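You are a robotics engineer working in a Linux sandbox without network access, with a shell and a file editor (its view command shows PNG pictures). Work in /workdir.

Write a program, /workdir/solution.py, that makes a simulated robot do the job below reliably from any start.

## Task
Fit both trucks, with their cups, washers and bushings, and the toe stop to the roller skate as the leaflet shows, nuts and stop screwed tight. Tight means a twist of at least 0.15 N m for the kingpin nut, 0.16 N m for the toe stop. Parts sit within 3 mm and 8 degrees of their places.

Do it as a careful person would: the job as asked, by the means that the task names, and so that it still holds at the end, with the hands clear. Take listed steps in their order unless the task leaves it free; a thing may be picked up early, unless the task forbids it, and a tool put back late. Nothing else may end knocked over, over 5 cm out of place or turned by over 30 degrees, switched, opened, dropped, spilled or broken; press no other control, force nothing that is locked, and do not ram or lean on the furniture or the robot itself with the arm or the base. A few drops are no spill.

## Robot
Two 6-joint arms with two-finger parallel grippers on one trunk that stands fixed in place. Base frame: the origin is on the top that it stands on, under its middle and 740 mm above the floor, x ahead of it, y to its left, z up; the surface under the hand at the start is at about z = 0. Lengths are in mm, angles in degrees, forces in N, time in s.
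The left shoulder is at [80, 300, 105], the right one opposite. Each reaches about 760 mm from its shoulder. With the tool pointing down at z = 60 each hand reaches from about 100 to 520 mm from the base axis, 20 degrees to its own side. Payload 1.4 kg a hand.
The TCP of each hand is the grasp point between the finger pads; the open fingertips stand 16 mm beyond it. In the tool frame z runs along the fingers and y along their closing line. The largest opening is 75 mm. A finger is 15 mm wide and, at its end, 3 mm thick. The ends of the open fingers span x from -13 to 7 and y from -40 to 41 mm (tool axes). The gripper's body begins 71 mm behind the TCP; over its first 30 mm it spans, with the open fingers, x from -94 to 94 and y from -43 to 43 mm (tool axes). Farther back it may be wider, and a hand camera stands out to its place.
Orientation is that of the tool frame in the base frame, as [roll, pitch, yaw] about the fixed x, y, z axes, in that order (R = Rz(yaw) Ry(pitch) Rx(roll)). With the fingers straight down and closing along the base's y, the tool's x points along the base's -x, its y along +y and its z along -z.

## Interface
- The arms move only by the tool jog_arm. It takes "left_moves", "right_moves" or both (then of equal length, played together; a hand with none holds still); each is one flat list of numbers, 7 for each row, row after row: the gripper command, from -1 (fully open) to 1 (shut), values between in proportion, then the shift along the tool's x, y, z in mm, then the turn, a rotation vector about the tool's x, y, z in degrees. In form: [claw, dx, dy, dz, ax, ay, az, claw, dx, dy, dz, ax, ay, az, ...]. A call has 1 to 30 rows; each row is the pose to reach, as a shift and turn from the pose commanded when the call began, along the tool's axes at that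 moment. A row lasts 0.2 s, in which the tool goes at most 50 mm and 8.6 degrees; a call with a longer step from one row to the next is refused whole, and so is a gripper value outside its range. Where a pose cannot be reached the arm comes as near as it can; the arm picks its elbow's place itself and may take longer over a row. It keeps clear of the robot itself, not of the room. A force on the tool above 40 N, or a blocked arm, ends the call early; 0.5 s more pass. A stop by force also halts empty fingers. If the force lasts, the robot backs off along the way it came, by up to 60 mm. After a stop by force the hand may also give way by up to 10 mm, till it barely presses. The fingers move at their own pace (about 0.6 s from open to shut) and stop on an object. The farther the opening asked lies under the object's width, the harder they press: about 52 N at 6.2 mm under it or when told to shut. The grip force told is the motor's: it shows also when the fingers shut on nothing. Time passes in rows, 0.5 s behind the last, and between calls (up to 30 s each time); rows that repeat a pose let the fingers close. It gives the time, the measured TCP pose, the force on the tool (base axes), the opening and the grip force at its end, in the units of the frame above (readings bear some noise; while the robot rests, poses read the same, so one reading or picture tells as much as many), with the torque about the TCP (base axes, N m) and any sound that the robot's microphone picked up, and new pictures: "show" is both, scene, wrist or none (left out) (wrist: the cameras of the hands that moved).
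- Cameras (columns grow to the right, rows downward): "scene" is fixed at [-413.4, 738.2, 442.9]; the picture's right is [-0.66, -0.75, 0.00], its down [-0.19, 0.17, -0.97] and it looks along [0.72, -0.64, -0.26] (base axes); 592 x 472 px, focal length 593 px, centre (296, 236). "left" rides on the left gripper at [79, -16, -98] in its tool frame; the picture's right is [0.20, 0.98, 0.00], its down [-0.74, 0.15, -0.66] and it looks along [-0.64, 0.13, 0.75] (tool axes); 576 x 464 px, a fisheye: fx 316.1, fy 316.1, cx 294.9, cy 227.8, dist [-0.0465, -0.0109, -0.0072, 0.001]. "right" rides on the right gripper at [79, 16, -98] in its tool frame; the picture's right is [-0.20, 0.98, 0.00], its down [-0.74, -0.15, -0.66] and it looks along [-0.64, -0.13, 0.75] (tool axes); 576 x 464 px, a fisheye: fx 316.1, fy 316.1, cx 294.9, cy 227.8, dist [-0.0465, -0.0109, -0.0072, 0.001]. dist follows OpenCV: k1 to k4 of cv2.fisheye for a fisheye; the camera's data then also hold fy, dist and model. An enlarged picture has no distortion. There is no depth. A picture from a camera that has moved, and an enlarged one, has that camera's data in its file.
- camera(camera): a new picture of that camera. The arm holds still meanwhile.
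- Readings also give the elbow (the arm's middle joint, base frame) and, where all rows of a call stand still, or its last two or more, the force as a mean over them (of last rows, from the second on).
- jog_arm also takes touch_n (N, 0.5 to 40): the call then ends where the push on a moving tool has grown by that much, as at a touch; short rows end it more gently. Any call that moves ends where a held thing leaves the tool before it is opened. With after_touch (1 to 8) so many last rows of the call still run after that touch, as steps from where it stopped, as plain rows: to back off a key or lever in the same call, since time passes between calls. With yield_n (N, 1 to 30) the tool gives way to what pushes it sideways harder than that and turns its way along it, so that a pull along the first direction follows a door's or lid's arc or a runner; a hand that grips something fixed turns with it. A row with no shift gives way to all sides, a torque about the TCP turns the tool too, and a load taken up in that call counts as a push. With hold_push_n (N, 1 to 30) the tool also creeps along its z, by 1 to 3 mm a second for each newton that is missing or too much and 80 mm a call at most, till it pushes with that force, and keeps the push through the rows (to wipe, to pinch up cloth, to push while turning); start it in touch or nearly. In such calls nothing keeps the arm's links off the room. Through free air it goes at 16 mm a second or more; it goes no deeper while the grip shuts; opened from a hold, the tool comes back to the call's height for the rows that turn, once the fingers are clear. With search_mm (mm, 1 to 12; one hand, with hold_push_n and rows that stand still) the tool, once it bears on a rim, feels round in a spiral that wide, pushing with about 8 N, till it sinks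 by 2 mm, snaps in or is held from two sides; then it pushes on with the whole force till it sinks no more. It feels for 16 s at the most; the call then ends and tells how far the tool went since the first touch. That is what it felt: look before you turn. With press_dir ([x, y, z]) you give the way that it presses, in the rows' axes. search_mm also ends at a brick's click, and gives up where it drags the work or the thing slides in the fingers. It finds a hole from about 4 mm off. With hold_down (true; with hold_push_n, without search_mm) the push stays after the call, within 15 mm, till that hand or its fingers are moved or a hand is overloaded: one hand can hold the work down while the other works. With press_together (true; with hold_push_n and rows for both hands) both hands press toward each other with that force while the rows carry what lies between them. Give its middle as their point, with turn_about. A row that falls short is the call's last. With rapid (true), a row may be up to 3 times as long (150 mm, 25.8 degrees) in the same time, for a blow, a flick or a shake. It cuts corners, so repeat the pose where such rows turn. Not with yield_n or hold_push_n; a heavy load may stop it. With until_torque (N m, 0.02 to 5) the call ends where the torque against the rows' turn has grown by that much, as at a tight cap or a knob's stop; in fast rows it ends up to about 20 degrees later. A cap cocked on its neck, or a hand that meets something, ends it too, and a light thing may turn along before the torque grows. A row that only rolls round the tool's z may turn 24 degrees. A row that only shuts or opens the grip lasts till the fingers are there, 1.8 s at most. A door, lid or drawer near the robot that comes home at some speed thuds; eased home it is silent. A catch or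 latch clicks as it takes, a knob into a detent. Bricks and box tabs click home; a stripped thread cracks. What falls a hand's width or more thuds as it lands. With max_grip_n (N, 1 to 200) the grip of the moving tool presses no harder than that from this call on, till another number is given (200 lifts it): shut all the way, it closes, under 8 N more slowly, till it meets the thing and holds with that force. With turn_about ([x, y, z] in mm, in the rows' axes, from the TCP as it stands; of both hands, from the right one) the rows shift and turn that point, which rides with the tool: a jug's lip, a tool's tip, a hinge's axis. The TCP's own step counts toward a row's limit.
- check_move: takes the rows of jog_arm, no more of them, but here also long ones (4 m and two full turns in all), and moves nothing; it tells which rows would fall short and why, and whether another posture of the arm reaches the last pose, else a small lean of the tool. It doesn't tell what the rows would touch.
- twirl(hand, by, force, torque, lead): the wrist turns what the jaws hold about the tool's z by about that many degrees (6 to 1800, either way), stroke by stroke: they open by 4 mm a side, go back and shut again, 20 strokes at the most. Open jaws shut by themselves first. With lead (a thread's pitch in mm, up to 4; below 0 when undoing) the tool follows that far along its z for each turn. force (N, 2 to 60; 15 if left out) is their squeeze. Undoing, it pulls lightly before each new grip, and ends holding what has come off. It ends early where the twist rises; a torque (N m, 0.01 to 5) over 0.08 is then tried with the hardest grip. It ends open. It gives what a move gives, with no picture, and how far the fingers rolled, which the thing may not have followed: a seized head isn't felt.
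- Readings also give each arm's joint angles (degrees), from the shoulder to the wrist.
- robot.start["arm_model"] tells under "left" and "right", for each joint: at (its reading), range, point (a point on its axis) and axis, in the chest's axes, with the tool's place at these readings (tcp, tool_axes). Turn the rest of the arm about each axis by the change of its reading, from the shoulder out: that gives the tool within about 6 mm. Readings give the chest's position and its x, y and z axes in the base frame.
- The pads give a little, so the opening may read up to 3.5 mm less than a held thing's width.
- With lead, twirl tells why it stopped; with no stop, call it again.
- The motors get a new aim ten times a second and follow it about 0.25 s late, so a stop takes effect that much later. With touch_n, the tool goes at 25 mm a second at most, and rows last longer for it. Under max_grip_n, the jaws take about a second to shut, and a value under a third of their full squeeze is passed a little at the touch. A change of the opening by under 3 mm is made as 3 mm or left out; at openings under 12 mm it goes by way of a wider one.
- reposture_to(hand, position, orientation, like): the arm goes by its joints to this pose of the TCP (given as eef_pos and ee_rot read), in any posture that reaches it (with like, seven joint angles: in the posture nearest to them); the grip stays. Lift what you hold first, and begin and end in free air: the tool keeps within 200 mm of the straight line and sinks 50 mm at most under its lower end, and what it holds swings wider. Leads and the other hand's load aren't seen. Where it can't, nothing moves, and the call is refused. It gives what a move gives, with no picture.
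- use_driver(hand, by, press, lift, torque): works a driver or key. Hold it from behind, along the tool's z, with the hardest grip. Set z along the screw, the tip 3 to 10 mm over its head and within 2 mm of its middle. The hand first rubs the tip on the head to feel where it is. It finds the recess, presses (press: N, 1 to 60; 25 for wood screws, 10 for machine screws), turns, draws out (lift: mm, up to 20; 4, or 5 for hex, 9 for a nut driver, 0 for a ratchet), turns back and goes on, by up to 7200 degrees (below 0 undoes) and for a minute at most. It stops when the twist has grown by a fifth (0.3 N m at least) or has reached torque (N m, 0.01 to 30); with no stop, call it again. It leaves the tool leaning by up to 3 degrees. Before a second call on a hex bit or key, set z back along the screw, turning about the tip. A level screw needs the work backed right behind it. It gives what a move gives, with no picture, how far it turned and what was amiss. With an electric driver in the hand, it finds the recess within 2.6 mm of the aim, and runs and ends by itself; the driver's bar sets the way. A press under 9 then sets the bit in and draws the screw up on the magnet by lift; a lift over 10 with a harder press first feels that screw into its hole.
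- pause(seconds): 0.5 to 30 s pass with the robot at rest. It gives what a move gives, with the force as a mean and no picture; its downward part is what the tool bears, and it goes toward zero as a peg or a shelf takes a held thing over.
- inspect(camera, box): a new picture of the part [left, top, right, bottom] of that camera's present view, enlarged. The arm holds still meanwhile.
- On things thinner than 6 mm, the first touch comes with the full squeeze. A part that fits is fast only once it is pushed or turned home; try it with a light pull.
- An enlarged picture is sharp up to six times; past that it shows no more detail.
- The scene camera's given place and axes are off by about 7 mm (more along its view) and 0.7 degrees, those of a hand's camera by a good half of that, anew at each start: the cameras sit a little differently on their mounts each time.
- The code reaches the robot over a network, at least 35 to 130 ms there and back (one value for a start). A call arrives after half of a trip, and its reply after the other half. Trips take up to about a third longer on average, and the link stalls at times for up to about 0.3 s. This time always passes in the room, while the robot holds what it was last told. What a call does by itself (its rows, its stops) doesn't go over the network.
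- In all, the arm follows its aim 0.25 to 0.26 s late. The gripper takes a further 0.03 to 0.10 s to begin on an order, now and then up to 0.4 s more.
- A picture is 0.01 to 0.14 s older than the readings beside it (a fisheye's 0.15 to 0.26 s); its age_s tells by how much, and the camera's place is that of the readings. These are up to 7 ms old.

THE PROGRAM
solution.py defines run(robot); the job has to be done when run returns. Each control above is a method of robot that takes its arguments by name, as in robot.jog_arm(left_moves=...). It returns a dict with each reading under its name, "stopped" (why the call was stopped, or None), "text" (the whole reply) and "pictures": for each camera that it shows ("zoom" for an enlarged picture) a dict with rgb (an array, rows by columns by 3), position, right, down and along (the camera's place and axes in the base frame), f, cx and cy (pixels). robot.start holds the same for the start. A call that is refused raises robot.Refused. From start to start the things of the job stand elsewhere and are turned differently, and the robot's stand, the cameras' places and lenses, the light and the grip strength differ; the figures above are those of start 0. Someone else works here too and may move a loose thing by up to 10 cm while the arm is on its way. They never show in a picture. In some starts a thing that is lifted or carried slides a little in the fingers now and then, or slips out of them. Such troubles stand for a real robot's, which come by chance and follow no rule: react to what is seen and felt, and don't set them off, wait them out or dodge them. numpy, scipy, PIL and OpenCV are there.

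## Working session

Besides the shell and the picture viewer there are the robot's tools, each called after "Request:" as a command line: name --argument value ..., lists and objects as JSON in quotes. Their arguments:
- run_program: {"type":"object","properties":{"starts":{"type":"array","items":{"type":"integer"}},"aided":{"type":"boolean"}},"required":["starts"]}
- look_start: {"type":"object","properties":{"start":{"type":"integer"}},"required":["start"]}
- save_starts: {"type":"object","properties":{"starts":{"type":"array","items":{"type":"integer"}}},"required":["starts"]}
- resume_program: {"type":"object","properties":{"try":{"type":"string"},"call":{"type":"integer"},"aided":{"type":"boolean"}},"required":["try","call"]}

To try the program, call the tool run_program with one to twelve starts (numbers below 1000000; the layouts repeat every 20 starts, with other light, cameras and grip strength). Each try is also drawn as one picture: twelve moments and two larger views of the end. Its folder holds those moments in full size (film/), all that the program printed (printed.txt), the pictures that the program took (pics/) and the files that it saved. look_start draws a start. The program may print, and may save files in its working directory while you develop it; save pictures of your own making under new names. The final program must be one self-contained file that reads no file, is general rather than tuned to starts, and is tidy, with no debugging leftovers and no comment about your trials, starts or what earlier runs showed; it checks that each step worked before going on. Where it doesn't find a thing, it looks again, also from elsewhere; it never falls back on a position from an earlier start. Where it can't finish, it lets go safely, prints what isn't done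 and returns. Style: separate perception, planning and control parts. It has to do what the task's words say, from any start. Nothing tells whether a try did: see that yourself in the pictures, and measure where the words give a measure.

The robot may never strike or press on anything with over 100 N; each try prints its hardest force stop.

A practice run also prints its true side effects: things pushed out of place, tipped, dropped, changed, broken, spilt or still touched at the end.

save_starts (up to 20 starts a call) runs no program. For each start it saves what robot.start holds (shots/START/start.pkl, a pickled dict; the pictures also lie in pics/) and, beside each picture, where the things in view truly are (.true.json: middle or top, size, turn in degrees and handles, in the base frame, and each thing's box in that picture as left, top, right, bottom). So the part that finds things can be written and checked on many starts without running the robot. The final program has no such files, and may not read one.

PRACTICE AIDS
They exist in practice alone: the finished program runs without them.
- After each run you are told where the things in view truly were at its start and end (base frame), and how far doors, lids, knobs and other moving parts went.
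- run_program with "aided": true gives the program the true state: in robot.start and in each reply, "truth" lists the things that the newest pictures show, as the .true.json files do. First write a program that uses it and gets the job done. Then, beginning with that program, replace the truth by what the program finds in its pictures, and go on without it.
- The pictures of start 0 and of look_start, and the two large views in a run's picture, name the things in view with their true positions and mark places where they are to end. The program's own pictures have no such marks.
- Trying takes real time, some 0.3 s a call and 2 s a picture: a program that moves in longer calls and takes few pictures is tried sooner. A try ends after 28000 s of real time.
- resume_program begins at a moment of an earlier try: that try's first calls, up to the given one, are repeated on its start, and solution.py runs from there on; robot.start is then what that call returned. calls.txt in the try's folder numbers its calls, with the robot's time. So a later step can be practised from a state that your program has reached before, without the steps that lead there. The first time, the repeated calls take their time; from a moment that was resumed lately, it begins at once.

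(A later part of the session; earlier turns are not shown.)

```bash
cd /workdir && sed -n 1,520p solution.py
```

```text
"""Fits the trucks and the toe stop to a roller skate with two arms.

Lengths are in mm and angles in degrees. A pose is a 4 x 4 matrix, and a twist is a
rotation vector followed by a shift. The file has six parts: geometry, the shapes
of the job, the robot's model, perception, planning and control.
"""
import contextlib
import functools
import itertools

import cv2
import numpy as np
from scipy.linalg import block_diag
from scipy.spatial import ConvexHull
from scipy.spatial.transform import Rotation

# ======================================================================================
# Geometry
# ======================================================================================

EX, EY, EZ = np.eye(3)
DEG = np.pi / 180


def norm(v):
    return np.linalg.norm(v, axis=-1)


def unit(v):
    v = np.asarray(v, float)
    return v / np.maximum(norm(v)[..., None], 1e-12)


def angle_between(a, b):
    return np.arccos(np.clip((unit(a) * unit(b)).sum(-1), -1, 1)) / DEG


def rot(vector):
    return Rotation.from_rotvec(np.reshape(vector, (-1, 3)) * DEG).as_matrix().reshape(np.shape(vector) + (3,))


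def rotvec(R):
    return Rotation.from_matrix(R).as_rotvec() / DEG


def rot_onto(a, b):
    """The smallest rotation that takes direction a to direction b."""
    axis = np.cross(unit(a), unit(b))
    if norm(axis) < 1e-9:
        axis = np.cross(a, EX if abs(unit(a)[0]) < 0.9 else EY)
    return rot(unit(axis) * angle_between(a, b))


def pose(R, p=(0, 0, 0)):
    T = np.zeros(np.broadcast_shapes(np.shape(R)[:-2], np.shape(p)[:-1]) + (4, 4))
    T[..., :3, :3], T[..., :3, 3], T[..., 3, 3] = R, p, 1
    return T


def shift(p):
    return pose(np.eye(3), p)


def turn(vector, about=(0, 0, 0)):
    R = rot(vector)
    return pose(R, about - R @ np.asarray(about, float))


def inverse(T):
    R = np.swapaxes(T[..., :3, :3], -1, -2)
    return pose(R, -(R @ T[..., :3, 3:])[..., 0])


def apply(T, points):
    return np.asarray(points, float) @ T[:3, :3].T + T[:3, 3]


def from_twist(v):
    v = np.asarray(v, float)
    return pose(rot(v[..., :3]), v[..., 3:])


def to_twist(T):
    return np.concatenate([rotvec(T[..., :3, :3]), T[..., :3, 3]], -1)


def heading(degrees):
    a = np.asarray(degrees, float) * DEG
    return np.stack([np.cos(a), np.sin(a), np.zeros_like(a)], -1)


def spread(a, b, step):
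    """Evenly spaced points on the line from a to b, and the line's direction at each."""
    count = int(norm(b - a) / step + 0.5)
    t = (np.arange(count)[:, None] + 0.5) / max(count, 1)
    return a + t * (b - a), np.tile(unit(b - a), (count, 1))


class Lathe:
    """A solid of revolution about z.

    The profile lists (r, z) counter-clockwise. Of its corners, those in `rims` show as
    lines on the surface; the others show only where they bound the outline.
    """

    def __init__(self, paint, profile, rims=(), at=np.eye(4), weight=1.0):
        self.paint, self.rims, self.at, self.weight = paint, rims, at, weight
        self.profile = np.array(profile, float)
        run = np.diff(self.profile, axis=0)
        self.normals = unit(np.c_[run[:, 1], -run[:, 0]])
        r, z = self.profile.T
        self.middle = EZ * (z.min() + z.max()) / 2
        self.bound = np.hypot(r, z - self.middle[2]).max()

    def edges(self, eye, step):
        P, N = self.profile, self.normals
        side, bearing = np.hypot(*eye[:2]) + 1e-9, np.arctan2(eye[1], eye[0])
        level = N[:, 0] * P[:-1, 0] + N[:, 1] * (P[:-1, 1] - eye[2])
        found = []
        for i, (r, z) in enumerate(P[:-1]):
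            if r > 0:
                a = np.linspace(0, 2 * np.pi, max(int(2 * np.pi * r / step), 8), endpoint=False)
                before, after = (N[k, 0] * side * np.cos(a) > level[k] for k in (i - 1, i))
                out = heading((a[before | after if i in self.rims else before ^ after] + bearing) / DEG)
                found.append((out * r + EZ * z, out[:, [1, 0, 2]] * [-1, 1, 0]))
            if abs(level[i]) < abs(N[i, 0]) * side:
                half = np.arccos(level[i] / (N[i, 0] * side))
                for out in heading(np.array([bearing - half, bearing + half]) / DEG):
                    found.append(spread(out * r + EZ * z, out * P[i + 1, 0] + EZ * P[i + 1, 1], step))
        return found

    def depth(self, eye, rays):
        nearest = np.full(len(rays), np.inf)
        dd, od, oo = (rays[:, :2] ** 2).sum(1), rays[:, :2] @ eye[:2], eye[:2] @ eye[:2]
        dz = rays[:, 2]
        with np.errstate(all="ignore"):
            for (r0, z0), (r1, z1) in zip(self.profile, self.profile[1:]):
                if z0 == z1:
                    t = (z0 - eye[2]) / dz
                    rr = oo + t * (2 * od + t * dd)
                    hits = [(t, (rr - r0 * r0) * (rr - r1 * r1) <= 0)]
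                else:
                    k = (r1 - r0) / (z1 - z0)
                    r = r0 + k * (eye[2] - z0)
                    a, b = dd - (k * dz) ** 2, od - r * k * dz
                    root = np.sqrt(b * b - a * (oo - r * r))
                    hits = [(t, (eye[2] + t * dz - z0) * (eye[2] + t * dz - z1) <= 0)
                            for t in ((-b - root) / a, (root - b) / a)]
                for t, inside in hits:
                    nearest = np.where(inside & (t > 0) & (t < nearest), t, nearest)
        return nearest


class Block:
    """The convex hull of some corners. Folds sharper than `crease` degrees show as lines."""

    def __init__(self, paint, corners, crease=60.0, at=np.eye(4), weight=1.0):
        self.paint, self.at, self.weight = paint, at, weight
        self.corners = np.array(corners, float)
        hull = ConvexHull(self.corners)
        self.planes = np.unique(hull.equations.round(6), axis=0)
        self.folds = []
        for i, (triangle, neighbours) in enumerate(zip(hull.simplices, hull.neighbors)):
            for k, j in enumerate(neighbours):
                bend = angle_between(hull.equations[i, :3], hull.equations[j, :3])
                if i < j and bend > 0.5:
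                    ends = self.corners[np.delete(triangle, k)]
                    self.folds.append((ends, hull.equations[[i, j]], bend > crease))
        self.middle = self.corners.mean(0)
        self.bound = norm(self.corners - self.middle).max()

    def edges(self, eye, step):
        found = []
        for ends, planes, sharp in self.folds:
            facing = (planes[:, :3] @ eye + planes[:, 3] > 0).sum()
            if facing == 1 or (sharp and facing == 2):
                found.append(spread(*ends, step))
        return found

    def depth(self, eye, rays):
        slope = rays @ self.planes[:, :3].T
        with np.errstate(all="ignore"):
            t = -(self.planes[:, :3] @ eye + self.planes[:, 3]) / slope
        enter = np.where(slope < 0, t, -np.inf).max(1)
        leave = np.where(slope >= 0, t, np.inf).min(1)
        return np.where((enter <= leave) & (enter > 0), enter, np.inf)


def prism(outline, bottom, top):
    return [(x, y, z) for x, y in outline for z in (bottom, top)]


def box(low, high):
    return list(itertools.product(*zip(low, high)))


def rod(radius, bottom, top):
    return [(0, bottom), (radius, bottom), (radius, top), (0, top)]


def ring(outer, inner, bottom, top, bevel, mouth):
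    """The profile of a ring with bevelled edges outside and inside."""
    return [(inner + mouth, bottom), (outer - bevel, bottom), (outer, bottom + bevel), (outer, top - bevel),
            (outer - bevel, top), (inner + mouth, top), (inner, top - mouth), (inner, bottom + mouth),
            (inner + mouth, bottom)]


def rounded(corners, cuts):
    """A polygon with arcs that begin `cuts` before its corners."""
    corners, outline = np.array(corners, float), []
    for before, corner, after, cut in zip(np.roll(corners, 1, 0), corners, np.roll(corners, -1, 0), cuts):
        a, b = unit(before - corner), unit(after - corner)
        bulge = 2 * np.sin(angle_between(a, b) * DEG / 2)
        outline += [corner + cut * ((1 - t) ** 2 * a + t * t * b) / ((1 - t) ** 2 + bulge * t * (1 - t) + t * t)
                    for t in np.linspace(0, 1, 5 if cut else 1)]
    return outline


def beads(a, b, radius):
    """Spheres (x, y, z, radius) that cover a capsule."""
    count = int(norm(np.subtract(a, b)) / max(radius, 3)) + 2
    return np.c_[np.linspace(a, b, count), np.full(count, radius)]


def place_beads(T, spheres):
    return spheres[:, :3] @ np.swapaxes(T[..., :3, :3], -1, -2) + T[..., None, :3, 3]


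def lowest(T, spheres):
    return (place_beads(T, spheres)[:, 2] - spheres[:, 3]).min()


def slab(T, low, high):
    return T @ shift(np.add(low, high) / 2), np.subtract(high, low) / 2


def drum(T, radius, bottom, top):
    return T @ shift(EZ * (bottom + top) / 2), (radius, (top - bottom) / 2)


class Frame:
    """A pose relative to a parent frame. With a covariance, fits may move it."""

    def __init__(self, T, sigma=None, parent=None):
        self.parent = parent
        self.expect(T, sigma)

    def expect(self, T, sigma):
        """Sets the pose, and how far it may be off: six deviations or a covariance."""
        self.T, self.prior = T.copy(), T.copy()
        self.cov = np.diag(np.square(sigma)) if np.ndim(sigma) == 1 else sigma

    def chain(self):
        return [self] + (self.parent.chain() if self.parent else [])

    @property
    def world(self):
        return self.parent.world @ self.T if self.parent else self.T


# ======================================================================================
# The shapes of the job. The world frame is the board's: the table top under its middle.
# ======================================================================================

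ORIGIN = np.eye(4)
MAT_HALF, MAT_TOP, STAND_TOP, SKATE_TOP = np.array([130.0, 330.0]), 12.0, 21.5, 201.0
SKATE = shift((0, 5, 202.8))
LEAFLET = pose(rot([0, 32, 0]), (157, 0, 0))
PINS = [SKATE @ shift((0, y, 0)) for y in (34, -34)]
SOCKETS = [SKATE @ shift((0, y, 0)) for y in (70, -70)]
BOSS = SKATE @ shift((0, -106, 0))
PIN_TOP, SOCKET_TOP, BOSS_TOP = 49.7, 7.0, 24.0
WASHER_PEGS = [shift((-95, y, 0)) for y in (300, 245, -245, -300)]
TRUCK_PEGS = [shift((45, y, 0)) for y in (222, -232)]
STOP_HOLDER = shift((-95, -174, 0))


def floor_level(p):
    """The height of what lies under these points."""
    xy = p[..., :2]
    on_skate = (np.abs(xy - (0, -3)) < (44, 113)).all(-1) & (p[..., 2] > SKATE_TOP - 20)
    on_peg = norm(xy[..., None, :] - np.array(WASHER_PEGS)[:, :2, 3]).min(-1) < 16
    on_stand = (np.abs(xy - (0, 16)) < (59, 93)).all(-1)
    return np.select([on_skate, on_peg | on_stand, (np.abs(xy) < MAT_HALF).all(-1)], [SKATE_TOP, STAND_TOP, MAT_TOP])


def mirrored(half):
    return half + [(-x, y) for x, y in half[::-1]]


BENCH_SHAPE = [
    Block("wood", box((-500, -900, -30), (400, 900, 0)), weight=0),
    Block("mat", box((*-MAT_HALF, 0), (*MAT_HALF, MAT_TOP))),
    Block("black", prism(rounded(mirrored([(59, -77), (59, 108.5)]), [4] * 4), MAT_TOP, STAND_TOP), crease=99),
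    Block("any", box((0, 76, 0), (30, 500, 302)), at=LEAFLET, weight=0),
    Lathe("wood", ring(14, 5, MAT_TOP, 29.5, 0.4, 0.4), (6,), STOP_HOLDER),
    *[Lathe("wood", [(0, 12), (7.5, 12), (7.5, 22), (3.5, 22), (3.5, 28), (1.5, 31), (0, 31)], at=T, weight=0)
      for T in WASHER_PEGS],
    *[Lathe("wood", [(0, 12), (11, 12), (11, 30), (4, 30), (4, 38), (2, 41), (0, 41)], at=T, weight=0)
      for T in TRUCK_PEGS],
    *[Block("wood", box((38, y - 7, 12), (52, y + 7, 15)), weight=0) for y in (258, -268)],
]
SOLE_OUTLINE = mirrored([(15, -106), (36, -88), (44, -50), (34, 85), (18, 105)])
SKATE_SHAPE = [
    Block("black", prism(rounded(mirrored([(12.1, -120), (25.8, -70.5), (20.7, 87.8)]), [7, 0, 7, 7, 0, 7]), -8, 0),
          crease=99, at=SKATE, weight=0.5),
    Block("black", prism(rounded(mirrored([(25.8, -70.5), (20.7, 87.8)]), [0, 7, 7, 0]), -6.1, -1),
          crease=99, at=SKATE, weight=0.5),
    Block("sole", prism(SOLE_OUTLINE, -26, -6.15), at=SKATE, weight=0),
    Block("teal", prism(SOLE_OUTLINE, -50, -26) + box((-32, 5, -165), (32, 90, -160)), at=SKATE, weight=0),
    Lathe("steel", ring(10.5, 4.2, -0.5, BOSS_TOP, 0.5, 1), (2, 6), BOSS),
    *[Lathe("steel", ring(11.25, 7.9, -0.5, SOCKET_TOP, 0.5, 1), (2, 6), T) for T in SOCKETS],
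    *[Lathe("steel", [(0, 0), (8.5, 0), (8.5, 4.05), (3.78, 4.05), (3.78, PIN_TOP - 1), (2.8, PIN_TOP),
                      (0, PIN_TOP)], (2, 3), T) for T in PINS],
]
SURROUNDINGS = [
    Block("teal", prism(SOLE_OUTLINE, -85, -20) + box((-38, -25, -185), (38, 100, -160)), at=SKATE),
    Block("any", box((380, -900, 0), (500, 900, 900))),
    Block("any", box((-500, -900, 0), (500, -618, 900))),
    Block("any", box((-500, 605, 0), (500, 900, 70))),
]

FLOORS = [slab(ORIGIN, (-700, -900, -50), (500, 900, 0)), slab(ORIGIN, (*-MAT_HALF, -50), (*MAT_HALF, MAT_TOP))]
CLUTTER = 70.0
FIXTURES = [
    slab(ORIGIN, (-59, -77, 0), (59, 109, 22)),
    slab(ORIGIN, (380, -900, 0), (500, 900, 900)),
    slab(ORIGIN, (-500, -700, 0), (500, -618, 70)),
    slab(ORIGIN, (-500, -700, 70), (500, -595, 900)),
    slab(ORIGIN, (-500, 630, 0), (500, 900, 70)),
    slab(LEAFLET, (-3, 73, 0), (100, 503, 305)),
    slab(SKATE, (-26, -120, -10), (26, 88, 0)),
    slab(SKATE, (-45, -106, -85), (45, 106, -6)),
    slab(SKATE, (-38, -20, -190), (38, 100, -80)),
    drum(BOSS, 10.5, -5, BOSS_TOP),
    drum(STOP_HOLDER, 14, 0, 30),
    *[drum(T, 11.3, -5, SOCKET_TOP) for T in SOCKETS],
    *[drum(T, 4, -5, PIN_TOP) for T in PINS],
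    *[drum(T, 7.5, 0, 31) for T in WASHER_PEGS],
    *[drum(T, radius, 0, top) for T in TRUCK_PEGS for radius, top in ((12, 30), (4.5, 42))],
]


class Kind:
    """A kind of loose part. Its z points up when it is fitted, and its origin is its middle.

    The fingers close on `radius`, and stay above `grip_floor` so that they don't meet the skate.
    """

    def __init__(self, name, shape, radius, half, grip_floor, two_sided=False):
        self.name, self.shape, self.two_sided = name, shape, two_sided
        self.radius, self.half, self.grip_floor = radius, half, grip_floor
        self.bulk = [drum(ORIGIN, radius, -half, half)]
        self.guards = []
        self.beads = np.array([[0, 0, 0, np.hypot(radius, half)]])

    def drop(self, axis):
        """How far the part reaches below its middle when its axis points this way."""
        return self.half * abs(axis[2]) + self.radius * norm(axis[:2])


CUP = Kind("cup", [Lathe("steel", [(0, -7.9), (6.95, -7.9), (7.5, -7.35), (7.5, -4.9), (7.5, 7.35), (6.95, 7.9),
                                   (5.65, 7.9), (4.45, 6.65), (4.45, -5), (0, -5)], (2, 3, 4, 7))], 7.5, 7.9, 1.0)
WASHER = Kind("washer", [Lathe("steel", ring(12, 4.6, -1.2, 1.2, 0.4, 0.3), (3,))], 12, 1.2, -6, True)
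BUSHING = Kind("bushing", [Lathe("yellow", ring(10.5, 4.5, -6, 6, 0.7, 0.7), (6, 7))], 10.5, 6, -3.5, True)
NUT = Kind("nut", [Lathe("yellow", ring(10.8, 4.25, -5.5, 5.5, 0.4, 0.5), (6, 7))], 11, 5.5, -3, True)
STOP = Kind("toe stop", [
    Lathe("pink", [(0, -5.1), (11.8, -5.1), (19, -1), (19, 15.3), (17.9, 17.9), (15.3, 19), (0, 19)], (2,)),
    Lathe("steel", [(0, -19), (2.9, -19), (3.9, -18), (3.9, -5.1), (0, -5.1)])], 19, 19, 3)

AXLE = pose(rot([-90, 0, 0]), (24, 0, 9.2))
WHEELS = [AXLE @ shift(EZ * along) for along in (-55, 55)]
PIVOT = np.array([36, 0, -17.8])
PIVOT_BLOCK = (24, -5.5, -1.5), (39.2, 5.5, 9.7)
TRUCK = Kind("truck", [
    Lathe("steel", ring(13, 5.9, -2.6, 2.6, 0.3, 0.3), (3, 6)),
    Lathe("steel", [(0, -38.7), (4.65, -38.7), (7.9, -10), (7.9, 10), (4.65, 38.7), (0, 38.7)], at=AXLE),
    Lathe("steel", rod(4, 0, 17), at=shift(PIVOT)),
    Block("steel", box((9, -7.5, -2.4), (26, 7.5, 2.4)), weight=0.5),
    Block("steel", box(*PIVOT_BLOCK), weight=0.5),
    *[Lathe("pink", [(0, -9), (14.9, -9), (14.9, -15), (23.85, -15), (27, -11.85), (27, 11.85), (23.85, 15),
                     (14.9, 15), (14.9, 9), (0, 9)], (2, 7), T) for T in WHEELS]], 7.9, 2.6, 3.6)
TRUCK.guards = TRUCK.bulk = [*[drum(T, 27, -15, 15) for T in WHEELS], drum(AXLE, 7.5, -40, 40),
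                             drum(ORIGIN, 13, -2.6, 2.6), drum(shift(PIVOT), 4, 0, 20), slab(ORIGIN, *PIVOT_BLOCK)]
TRUCK.beads = np.array([(24, -55, 9, 30), (24, 55, 9, 30), (0, 0, 0, 14), (30, 0, -3, 20)], float)
KIT = {CUP: 2, WASHER: 4, BUSHING: 4, TRUCK: 2, NUT: 2, STOP: 1}


# ======================================================================================
# The robot: kinematics, outer shape, and the error of its readings
# ======================================================================================

SIDES = {"left": 1, "right": -1}
JOINT_LOW = np.array([-148, -88, 21, -88, 2, -118.0])
JOINT_HIGH = np.array([173, 118, 154, 88, 178, 118.0])
STIFFNESS = np.array([80, 80, 80, 10, 10, 10.0])
UPPER_ARM, FOREARM, WRIST_LINK = 264.0, (245.0, 0.0, 60.0), 74.0
FLANGE = pose(rot([0, 90, 0]), [166.25, 0, -44])


def shoulder(side):
    return np.array([60, 300 * side, 105.1])


def link_poses(side, q):
    """Poses of the five links and the tool, for joint angles of shape (..., 6)."""
    q = np.asarray(q, float)
    joints = ((shoulder(side), -side * EZ, 0), ((20, 0, 0), EY, 0), ((0, 0, UPPER_ARM), EY, 90),
              (FOREARM, EY, 0), ((WRIST_LINK, 0, 0), side * EZ, 90), ((0, 0, 0), -side * EX, 0))
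    T, links = np.eye(4), []
    for i, (origin, axis, zero) in enumerate(joints):
        T = T @ pose(rot((q[..., i, None] - zero) * axis), origin)
        links.append(T)
    return links[:5] + [T @ FLANGE]


def forward(side, q):
    return link_poses(side, q)[-1]


def backward(side, T):
    """Joint angles for tool poses of shape (..., 4, 4); beyond the limits where there are none."""
    flange = T @ inverse(FLANGE)
    wrist = flange[..., :3, 3] - shoulder(side)
    swing = np.arctan2(wrist[..., 1], wrist[..., 0])
    R = rot(-swing[..., None] / DEG * EZ) @ flange[..., :3, :3]
    pitch = np.arctan2(-R[..., 2, 0], R[..., 0, 0])
    out = norm(wrist[..., :2]) - 20 - WRIST_LINK * np.cos(pitch)
    up = wrist[..., 2] + WRIST_LINK * np.sin(pitch)
    span = np.hypot(out, up)
    cosine = (UPPER_ARM ** 2 + span ** 2 - np.dot(FOREARM, FOREARM)) / (2 * UPPER_ARM * span)
    lean = np.arctan2(out, up) - np.arccos(np.clip(cosine, -1, 1))
    droop = np.arctan2(FOREARM[2], FOREARM[0]) - np.arctan2(
        up - UPPER_ARM * np.cos(lean), out - UPPER_ARM * np.sin(lean))
    q = np.stack([-side * swing, lean, droop - lean + np.pi / 2, pitch - droop,
                  np.pi / 2 + side * np.arcsin(np.clip(R[..., 1, 0], -1, 1)),
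                  side * np.arctan2(R[..., 1, 2], R[..., 1, 1])], -1) / DEG
    return np.where((np.abs(cosine) < 1)[..., None], q, JOINT_LOW - 90)


def slack(q):
    """How far the joints are from their nearest limit."""
    return np.minimum(q - JOINT_LOW, JOINT_HIGH - q).min(-1)


def overshoot(side, q, force):
    """How far beyond a posture the soft joints must be commanded for the pads to push with a force."""
    pads = (forward(side, q + 1e-3 * np.eye(7)[:, 1:]) @ (*PAD, 1))[:, :3]
    return (pads[1:] - pads[0]) @ force / DEG ** 2 / STIFFNESS


def aim(bearing, lean, roll=0.0):
    """Tool axes with the fingers leaning `lean` from straight down toward `bearing`."""
    bearing, lean, roll = (np.asarray(a, float)[..., None] for a in (bearing, lean, roll))
    return rot(bearing * EZ) @ rot((180 - lean) * EY) @ rot(roll * EZ)


LINK_BEADS = [
    np.r_[beads((0, 0, -85), (0, 0, -50), 46), beads((13, -8, -7), (13, 8, -7), 49)],
    np.r_[beads((0, 0, 45), (0, 0, 220), 35), beads((0, -15, 264), (0, 15, 264), 46)],
    np.r_[beads((60, 0, 60), (215, 0, 60), 30), beads((245, -12, 60), (245, 12, 60), 36)],
    beads((55, 0, 55), (74, 0, 60), 40),
    beads((0, 0, 20), (30, 0, 0), 32),
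]
LINK_SHAPES = [[Block("finger", box((group[:, :3] - group[:, 3:]).min(0), (group[:, :3] + group[:, 3:]).max(0)))]
               for group in LINK_BEADS]
MAST = [drum(shift((10, 0, 0)), 50, 0, 90), drum(pose(rot([0, -21, 0]), (27, 0, 70)), 22, 0, 520),
        slab(ORIGIN, (-190, -70, 560), (-50, 70, 720)),
        *[slab(shift(shoulder(side)), (-38, -100, -110), (38, 100, -80)) for side in (-1, 1)]]

WIDE_OPEN = 75.0
PAD = np.array([0, 0, 10.5])
TIP_CORNERS = np.array([(6, 0, 16), (-6.6, 0, 16)])
# Each section of a finger is its z, the x of its back and of its front, and its thickness.
FINGER_SECTIONS = [(14.6, -7.5, 6.1, 3), (11, -10.5, 6, 3.8), (7, -14, 6, 4.6), (2, -18.5, 6, 5.6),
                   (-4, -24, 6, 6.8), (-11, -31, 6.5, 9), (-20, -39, 7, 13), (-33, -53, 8, 19), (-52, -90, 10, 28)]
FINGER_KNUCKLE = [(5.8, 1.05, -9.4), (5.8, 7.35, -9.4), (-28.5, 1.05, -9.4), (-28.5, 5.2, -9.4)]
FINGER_SHAPES = {sign: [
    Block("finger", np.multiply(corners, (1, sign, 1)), crease=179, weight=weight) for corners, weight in (
        (FINGER_KNUCKLE + [(x, y, 15.3) for x in (6, -6.6) for y in (-0.2, 3)], 1),
        (FINGER_KNUCKLE + [(5.4, 3.45, -57), (5.4, 27.4, -57), (-70.7, 3.45, -57), (-70.7, 17, -57)], 1),
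        (box((-90, 2, -75), (9, 32, -50)), 0))] for sign in (-1, 1)}
PALM_SHAPE = [Block("finger", box((-94, -50, -100), (11, 50, -66)), weight=0),
              Lathe("finger", rod(34, -210, -100), at=shift((-44, 0, 0)), weight=0)]
CAMERA_SHAPE = [Block("finger", box((-16, -16, -26), (16, 16, -0.5)), weight=0)]


@functools.lru_cache(64)
def hand_beads(side, gap):
    """Spheres that cover the gripper and its camera, in the tool's axes."""
    lens = np.array([83, -17 * side, -103])
    rows = [beads((-44, 0, -105), (-44, 0, -150), 36), beads(lens, lens + (3, 0, -3), 21),
            beads(lens, (-15, 0, -118), 9)]
    rows += [beads((x, -34, -82), (x, 34, -82), 18) for x in (-80, -56, -32, -8)]
    for sign in (-1, 1):
        for z, back, front, thick in FINGER_SECTIONS:
            r = thick / 2
            rows.append(beads((back + r, sign * (gap / 2 + r), z), (front - r, sign * (gap / 2 + r), z), r))
    return np.concatenate(rows)


def coarse(spheres):
    return spheres[(spheres[:, 3] > 4) | (np.arange(len(spheres)) % 5 == 0)]


def weight_moments(side, q):
    """The moment of the arm's own weight about each joint, roughly, in N m."""
    links = link_poses(side, q)
    weights = ((1, (0, 0, 150), 14), (2, (130, 0, 50), 10), (3, (60, 0, 50), 5), (5, (-40, 0, -110), 8))
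    places = {k: links[k][..., :2, :] @ (*p, 1) for k, p, _ in weights}
    moments = []
    for joint, axis in enumerate((2, 1, 1, 1, 2, 0)):
        hinge = links[min(joint, 4)]
        lever = sum(newtons * (places[k] - hinge[..., :2, 3]) for k, _, newtons in weights if k >= joint)
        moments.append(lever[..., 0] * hinge[..., 1, axis] - lever[..., 1] * hinge[..., 0, axis])
    return np.stack(moments, -1) / 1000


class Calibration:
    """A Kalman filter for where the hands truly are, given what the motors read.
```

View /workdir/runs/026_start207/film.png

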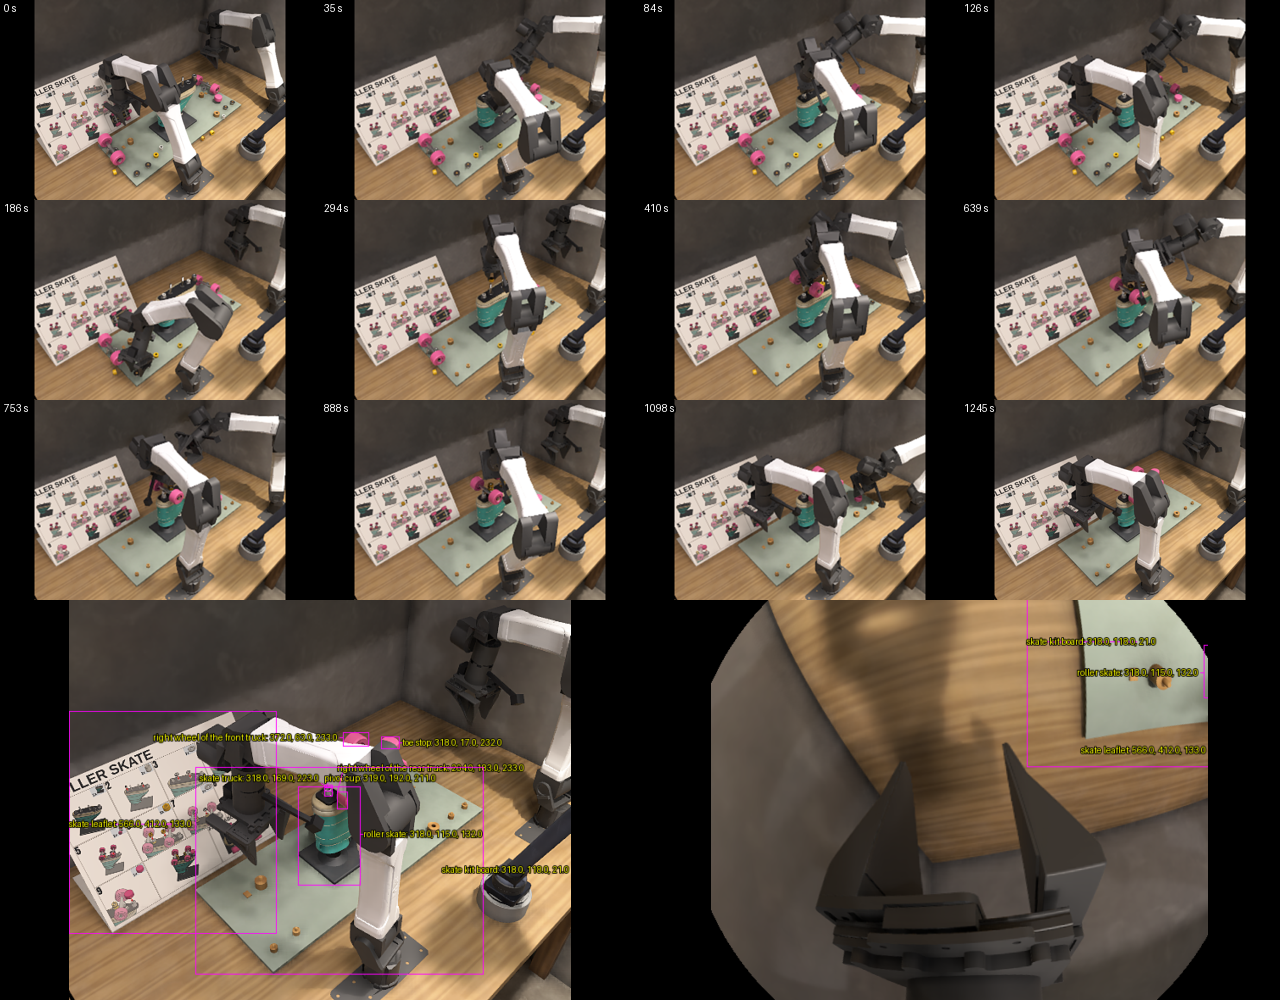

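View /workdir/runs/026_start209/film.png

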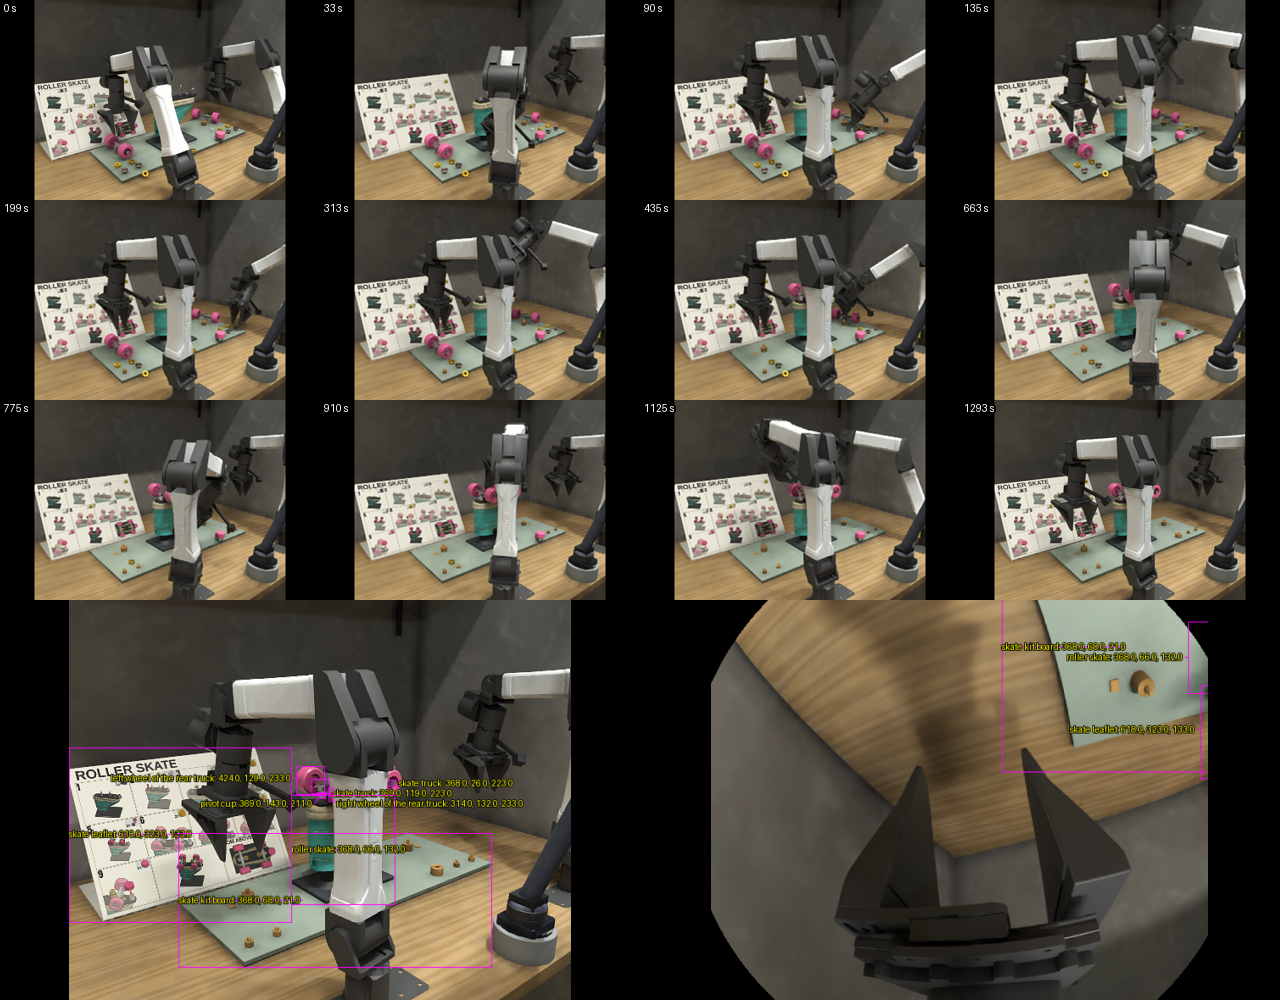

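View /workdir/runs/026_start224/film.png

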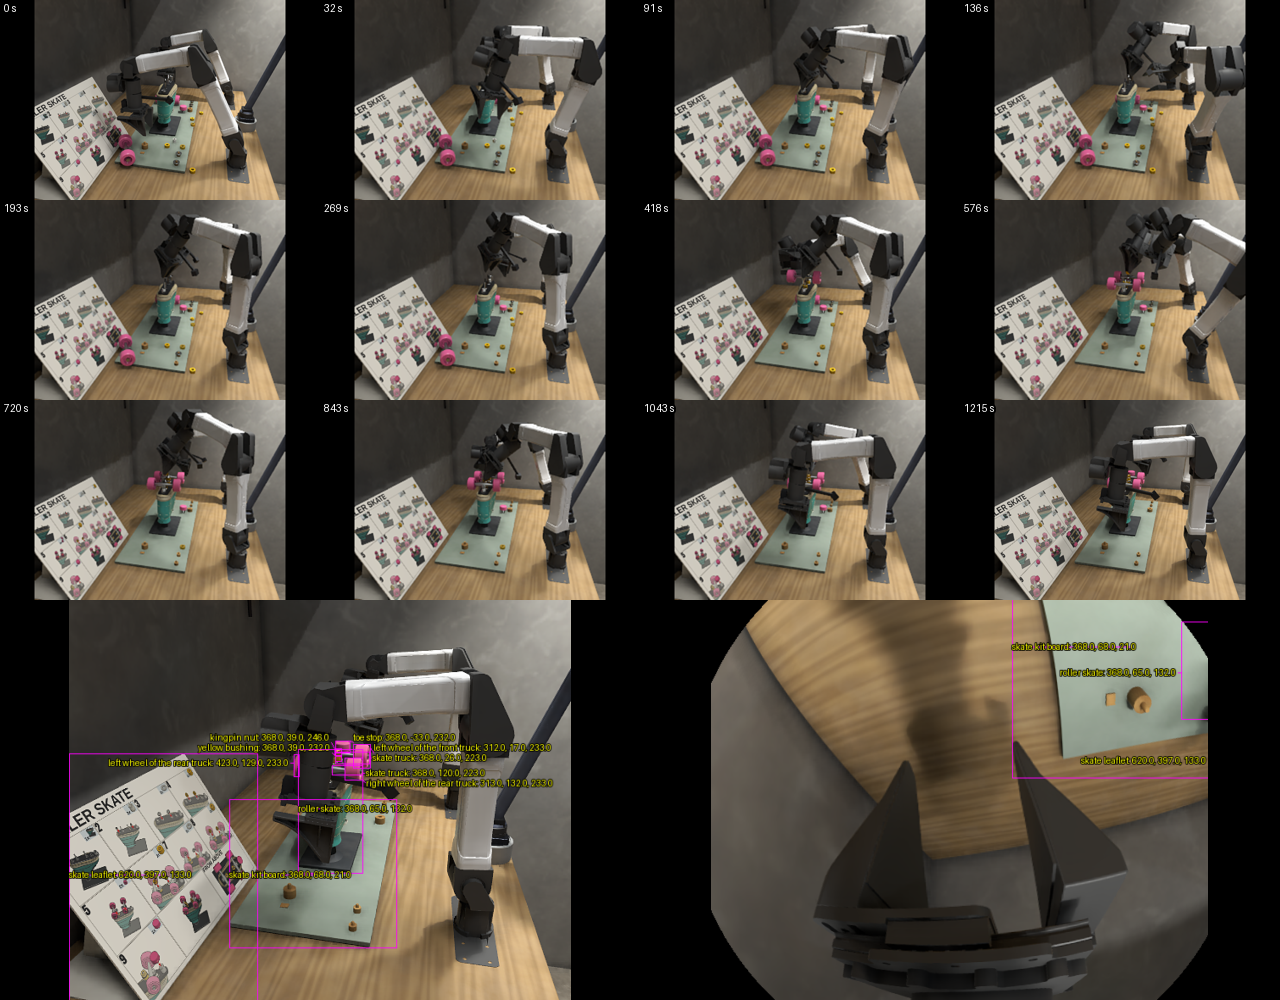

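```bash
cd /workdir && for s in 200 201 207 208 209 214 215 217 218 219 222 224; do echo "== $s"; cat runs/026_start$s/printed.txt | head -40; done
```

```text
== 200
Fitting the front truck: the right arm was stopped: stopped in row 3 (right hand): the held thing left the tool; the commanded pose is now the measured one.
The rear nut is down and holds a twist of 0.25 N m.
Fitting the front nut: the right hand doesn't hold the part as it should.
Fitting the front nut: a nut lies otherwise than it seemed.
Fitting the front nut: a nut lay where it can't be gripped.
Fitting the front nut: a nut lies otherwise than it seemed.
The front nut is down and holds a twist of 0.26 N m.
The toe stop is down and holds a twist of 0.64 N m.
All parts are fitted and tight.
== 201
The rear nut is down and holds a twist of 0.29 N m.
The front nut is down and holds a twist of 0.36 N m.
The toe stop is down and holds a twist of 0.28 N m.
All parts are fitted and tight.
== 207
The rear nut is down and holds a twist of 0.54 N m.
The front nut is down and holds a twist of 0.35 N m.
The toe stop is down and holds a twist of 0.52 N m.
All parts are fitted and tight.
== 208
Fitting the rear truck: the left arm was stopped: stopped in row 5 (left hand): the held thing left the tool; the commanded pose is now the measured one.
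Fitting the front upper bushing: a bushing lies otherwise than it seemed.
The rear nut is down and holds a twist of 0.28 N m.
The front nut is down and holds a twist of 0.35 N m.
The toe stop is down and holds a twist of 0.50 N m.
All parts are fitted and tight.
== 209
Fitting the front upper bushing: a bushing lies otherwise than it seemed.
The rear nut is down and holds a twist of 0.34 N m.
The front nut is down and holds a twist of 0.32 N m.
The toe stop is down and holds a twist of 0.40 N m.
All parts are fitted and tight.
== 214
Fitting the rear truck: the right arm was stopped: stopped in row 4 (right hand): the held thing left the tool; the commanded pose is now the measured one.
The rear nut is down and holds a twist of 0.25 N m.
Fitting the front nut: the right arm was stopped: out of reach.
Fitting the front nut: the right arm was stopped: out of reach.
The front nut is down and holds a twist of 0.30 N m.
The toe stop is down and holds a twist of 0.43 N m.
All parts are fitted and tight.
== 215
Fitting the rear truck: the left arm was stopped: stopped in row 21 (left hand): the held thing left the tool; the commanded pose is now the measured one.
Fitting the rear truck: a truck lay where it can't be gripped.
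Fitting the rear truck: a truck lies otherwise than it seemed.
Fitting the front upper washer: the left arm was stopped: stopped in row 8 (left hand): the held thing left the tool; the commanded pose is now the measured one.
Fitting the front upper washer: a washer was moved.
Fitting the front upper washer: the left hand doesn't hold the part as it should.
Fitting the front upper washer: a washer lies otherwise than it seemed.
Fitting the rear nut: the left arm was stopped: stopped in row 5 (left hand): the held thing left the tool; the commanded pose is now the measured one.
The rear nut is down and holds a twist of 0.27 N m.
The front nut is down and holds a twist of 0.30 N m.
Fitting the toe stop: a toe stop lies otherwise than it seemed.
The toe stop is down and holds a twist of 0.36 N m.
All parts are fitted and tight.
== 217
The rear nut is down and holds a twist of 0.45 N m.
The front nut is down and holds a twist of 0.26 N m.
Fitting the toe stop: a toe stop lies otherwise than it seemed.
The toe stop is down and holds a twist of 0.64 N m.
All parts are fitted and tight.
== 218
Fitting the front truck: a truck lies otherwise than it seemed.
Fitting the front truck: a truck lies otherwise than it seemed.
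Fitting the front upper bushing: a bushing lay where it can't be gripped.
The rear nut is down and holds a twist of 0.31 N m.
The front nut is down and holds a twist of 0.24 N m.
Fitting the toe stop: the right arm was stopped: stopped in row 3 (right hand): the held thing left the tool; the commanded pose is now the measured one.
Fitting the toe stop: the right hand doesn't hold the part as it should.
Fitting the toe stop: the right arm was stopped: stopped in row 3 (right hand): the held thing left the tool; the commanded pose is now the measured one.
Fitting the toe stop: the right hand doesn't hold the part as it should.
Fitting the toe stop: a toe stop was moved.
The toe stop is down and holds a twist of 0.55 N m.
All parts are fitted and tight.
== 219
Fitting the rear truck: a truck lies otherwise than it seemed.
Fitting the front upper washer: the right arm was stopped: out of reach.
Fitting the rear nut: the left arm was stopped: stopped in row 6 (left hand): the held thing left the tool; the commanded pose is now the measured one.
The rear nut is down and holds a twist of 0.33 N m.
The front nut is down and holds a twist of 0.26 N m.
The toe stop is down and holds a twist of 0.59 N m.
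All parts are fitted and tight.
== 222
Fitting the rear truck: the left arm was stopped: stopped in row 5 (left hand): the held thing left the tool; the commanded pose is now the measured one.
Fitting the rear truck: a truck lies otherwise than it seemed.
The rear nut is down and holds a twist of 0.46 N m.
The front nut is down and holds a twist of 0.42 N m.
The toe stop is down and holds a twist of 0.72 N m.
All parts are fitted and tight.
== 224
Fitting the rear truck: a truck lies otherwise than it seemed.
Fitting the front truck: a truck lies otherwise than it seemed.
The rear nut is down and holds a twist of 0.57 N m.
The front nut is down and holds a twist of 0.33 N m.
The toe stop is down and holds a twist of 0.63 N m.
All parts are fitted and tight.
```

```bash
cd /workdir && for s in 200 201 207 208 209 214 215 217 218 219 222 224; do echo "== $s: $(ls runs/026_start$s/pics | grep png | wc -l) $(ls runs/026_start$s/pics | grep png | sort -n | tail -8 | tr '\n' ' ')"; done; tail -25 runs/026_start207/calls.txt | cut -c1-200
```

```text
== 200: 264 780_zoom.png 786_zoom.png 788_zoom.png 790_zoom.png 800_zoom.png 805_zoom.png 808_zoom.png 811_zoom.png 
== 201: 269 780_zoom.png 781_zoom.png 787_zoom.png 788_zoom.png 792_zoom.png 793_zoom.png 797_zoom.png 798_zoom.png 
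== 207: 254 751_zoom.png 753_zoom.png 763_zoom.png 775_zoom.png 786_zoom.png 798_zoom.png 802_zoom.png 805_zoom.png 
== 208: 252 755_zoom.png 757_zoom.png 759_zoom.png 769_zoom.png 782_zoom.png 793_zoom.png 798_zoom.png 801_zoom.png 
== 209: 247 752_zoom.png 754_zoom.png 763_zoom.png 775_zoom.png 787_zoom.png 798_zoom.png 801_zoom.png 804_zoom.png 
== 214: 356 960_zoom.png 961_zoom.png 974_zoom.png 975_zoom.png 987_zoom.png 988_zoom.png 991_zoom.png 992_zoom.png 
== 215: 349 1013_zoom.png 1014_zoom.png 1025_zoom.png 1026_zoom.png 1035_zoom.png 1036_zoom.png 1039_zoom.png 1040_zoom.png 
== 217: 252 742_zoom.png 748_zoom.png 750_zoom.png 752_zoom.png 761_zoom.png 767_zoom.png 770_zoom.png 773_zoom.png 
== 218: 282 860_zoom.png 874_zoom.png 876_zoom.png 877_zoom.png 887_zoom.png 888_zoom.png 891_zoom.png 892_zoom.png 
== 219: 302 858_zoom.png 860_zoom.png 870_zoom.png 875_zoom.png 885_zoom.png 895_zoom.png 902_zoom.png 905_zoom.png 
== 222: 279 842_zoom.png 843_zoom.png 856_zoom.png 857_zoom.png 868_zoom.png 869_zoom.png 872_zoom.png 873_zoom.png 
== 224: 247 748_zoom.png 749_zoom.png 756_zoom.png 758_zoom.png 760_zoom.png 770_zoom.png 784_zoom.png 787_zoom.png 
725 1210.4 s jog_arm
726 1211.4 s jog_arm
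727 1211.4 s inspect
728 1215.5 s jog_arm
729 1216.4 s jog_arm
730 1217.4 s jog_arm
731 1218.3 s jog_arm
732 1219.3 s jog_arm
733 1220.3 s jog_arm
734 1221.2 s jog_arm
735 1222.2 s jog_arm
736 1223.2 s jog_arm
737 1224.1 s jog_arm
738 1224.2 s inspect
739 1228.5 s jog_arm
740 1229.5 s jog_arm
741 1230.5 s jog_arm
742 1230.6 s inspect
743 1234.8 s jog_arm
744 1235.8 s jog_arm
745 1235.8 s inspect
746 1237.4 s jog_arm
747 1240.2 s jog_arm
748 1241.6 s jog_arm
749 1245.4 s jog_arm
```

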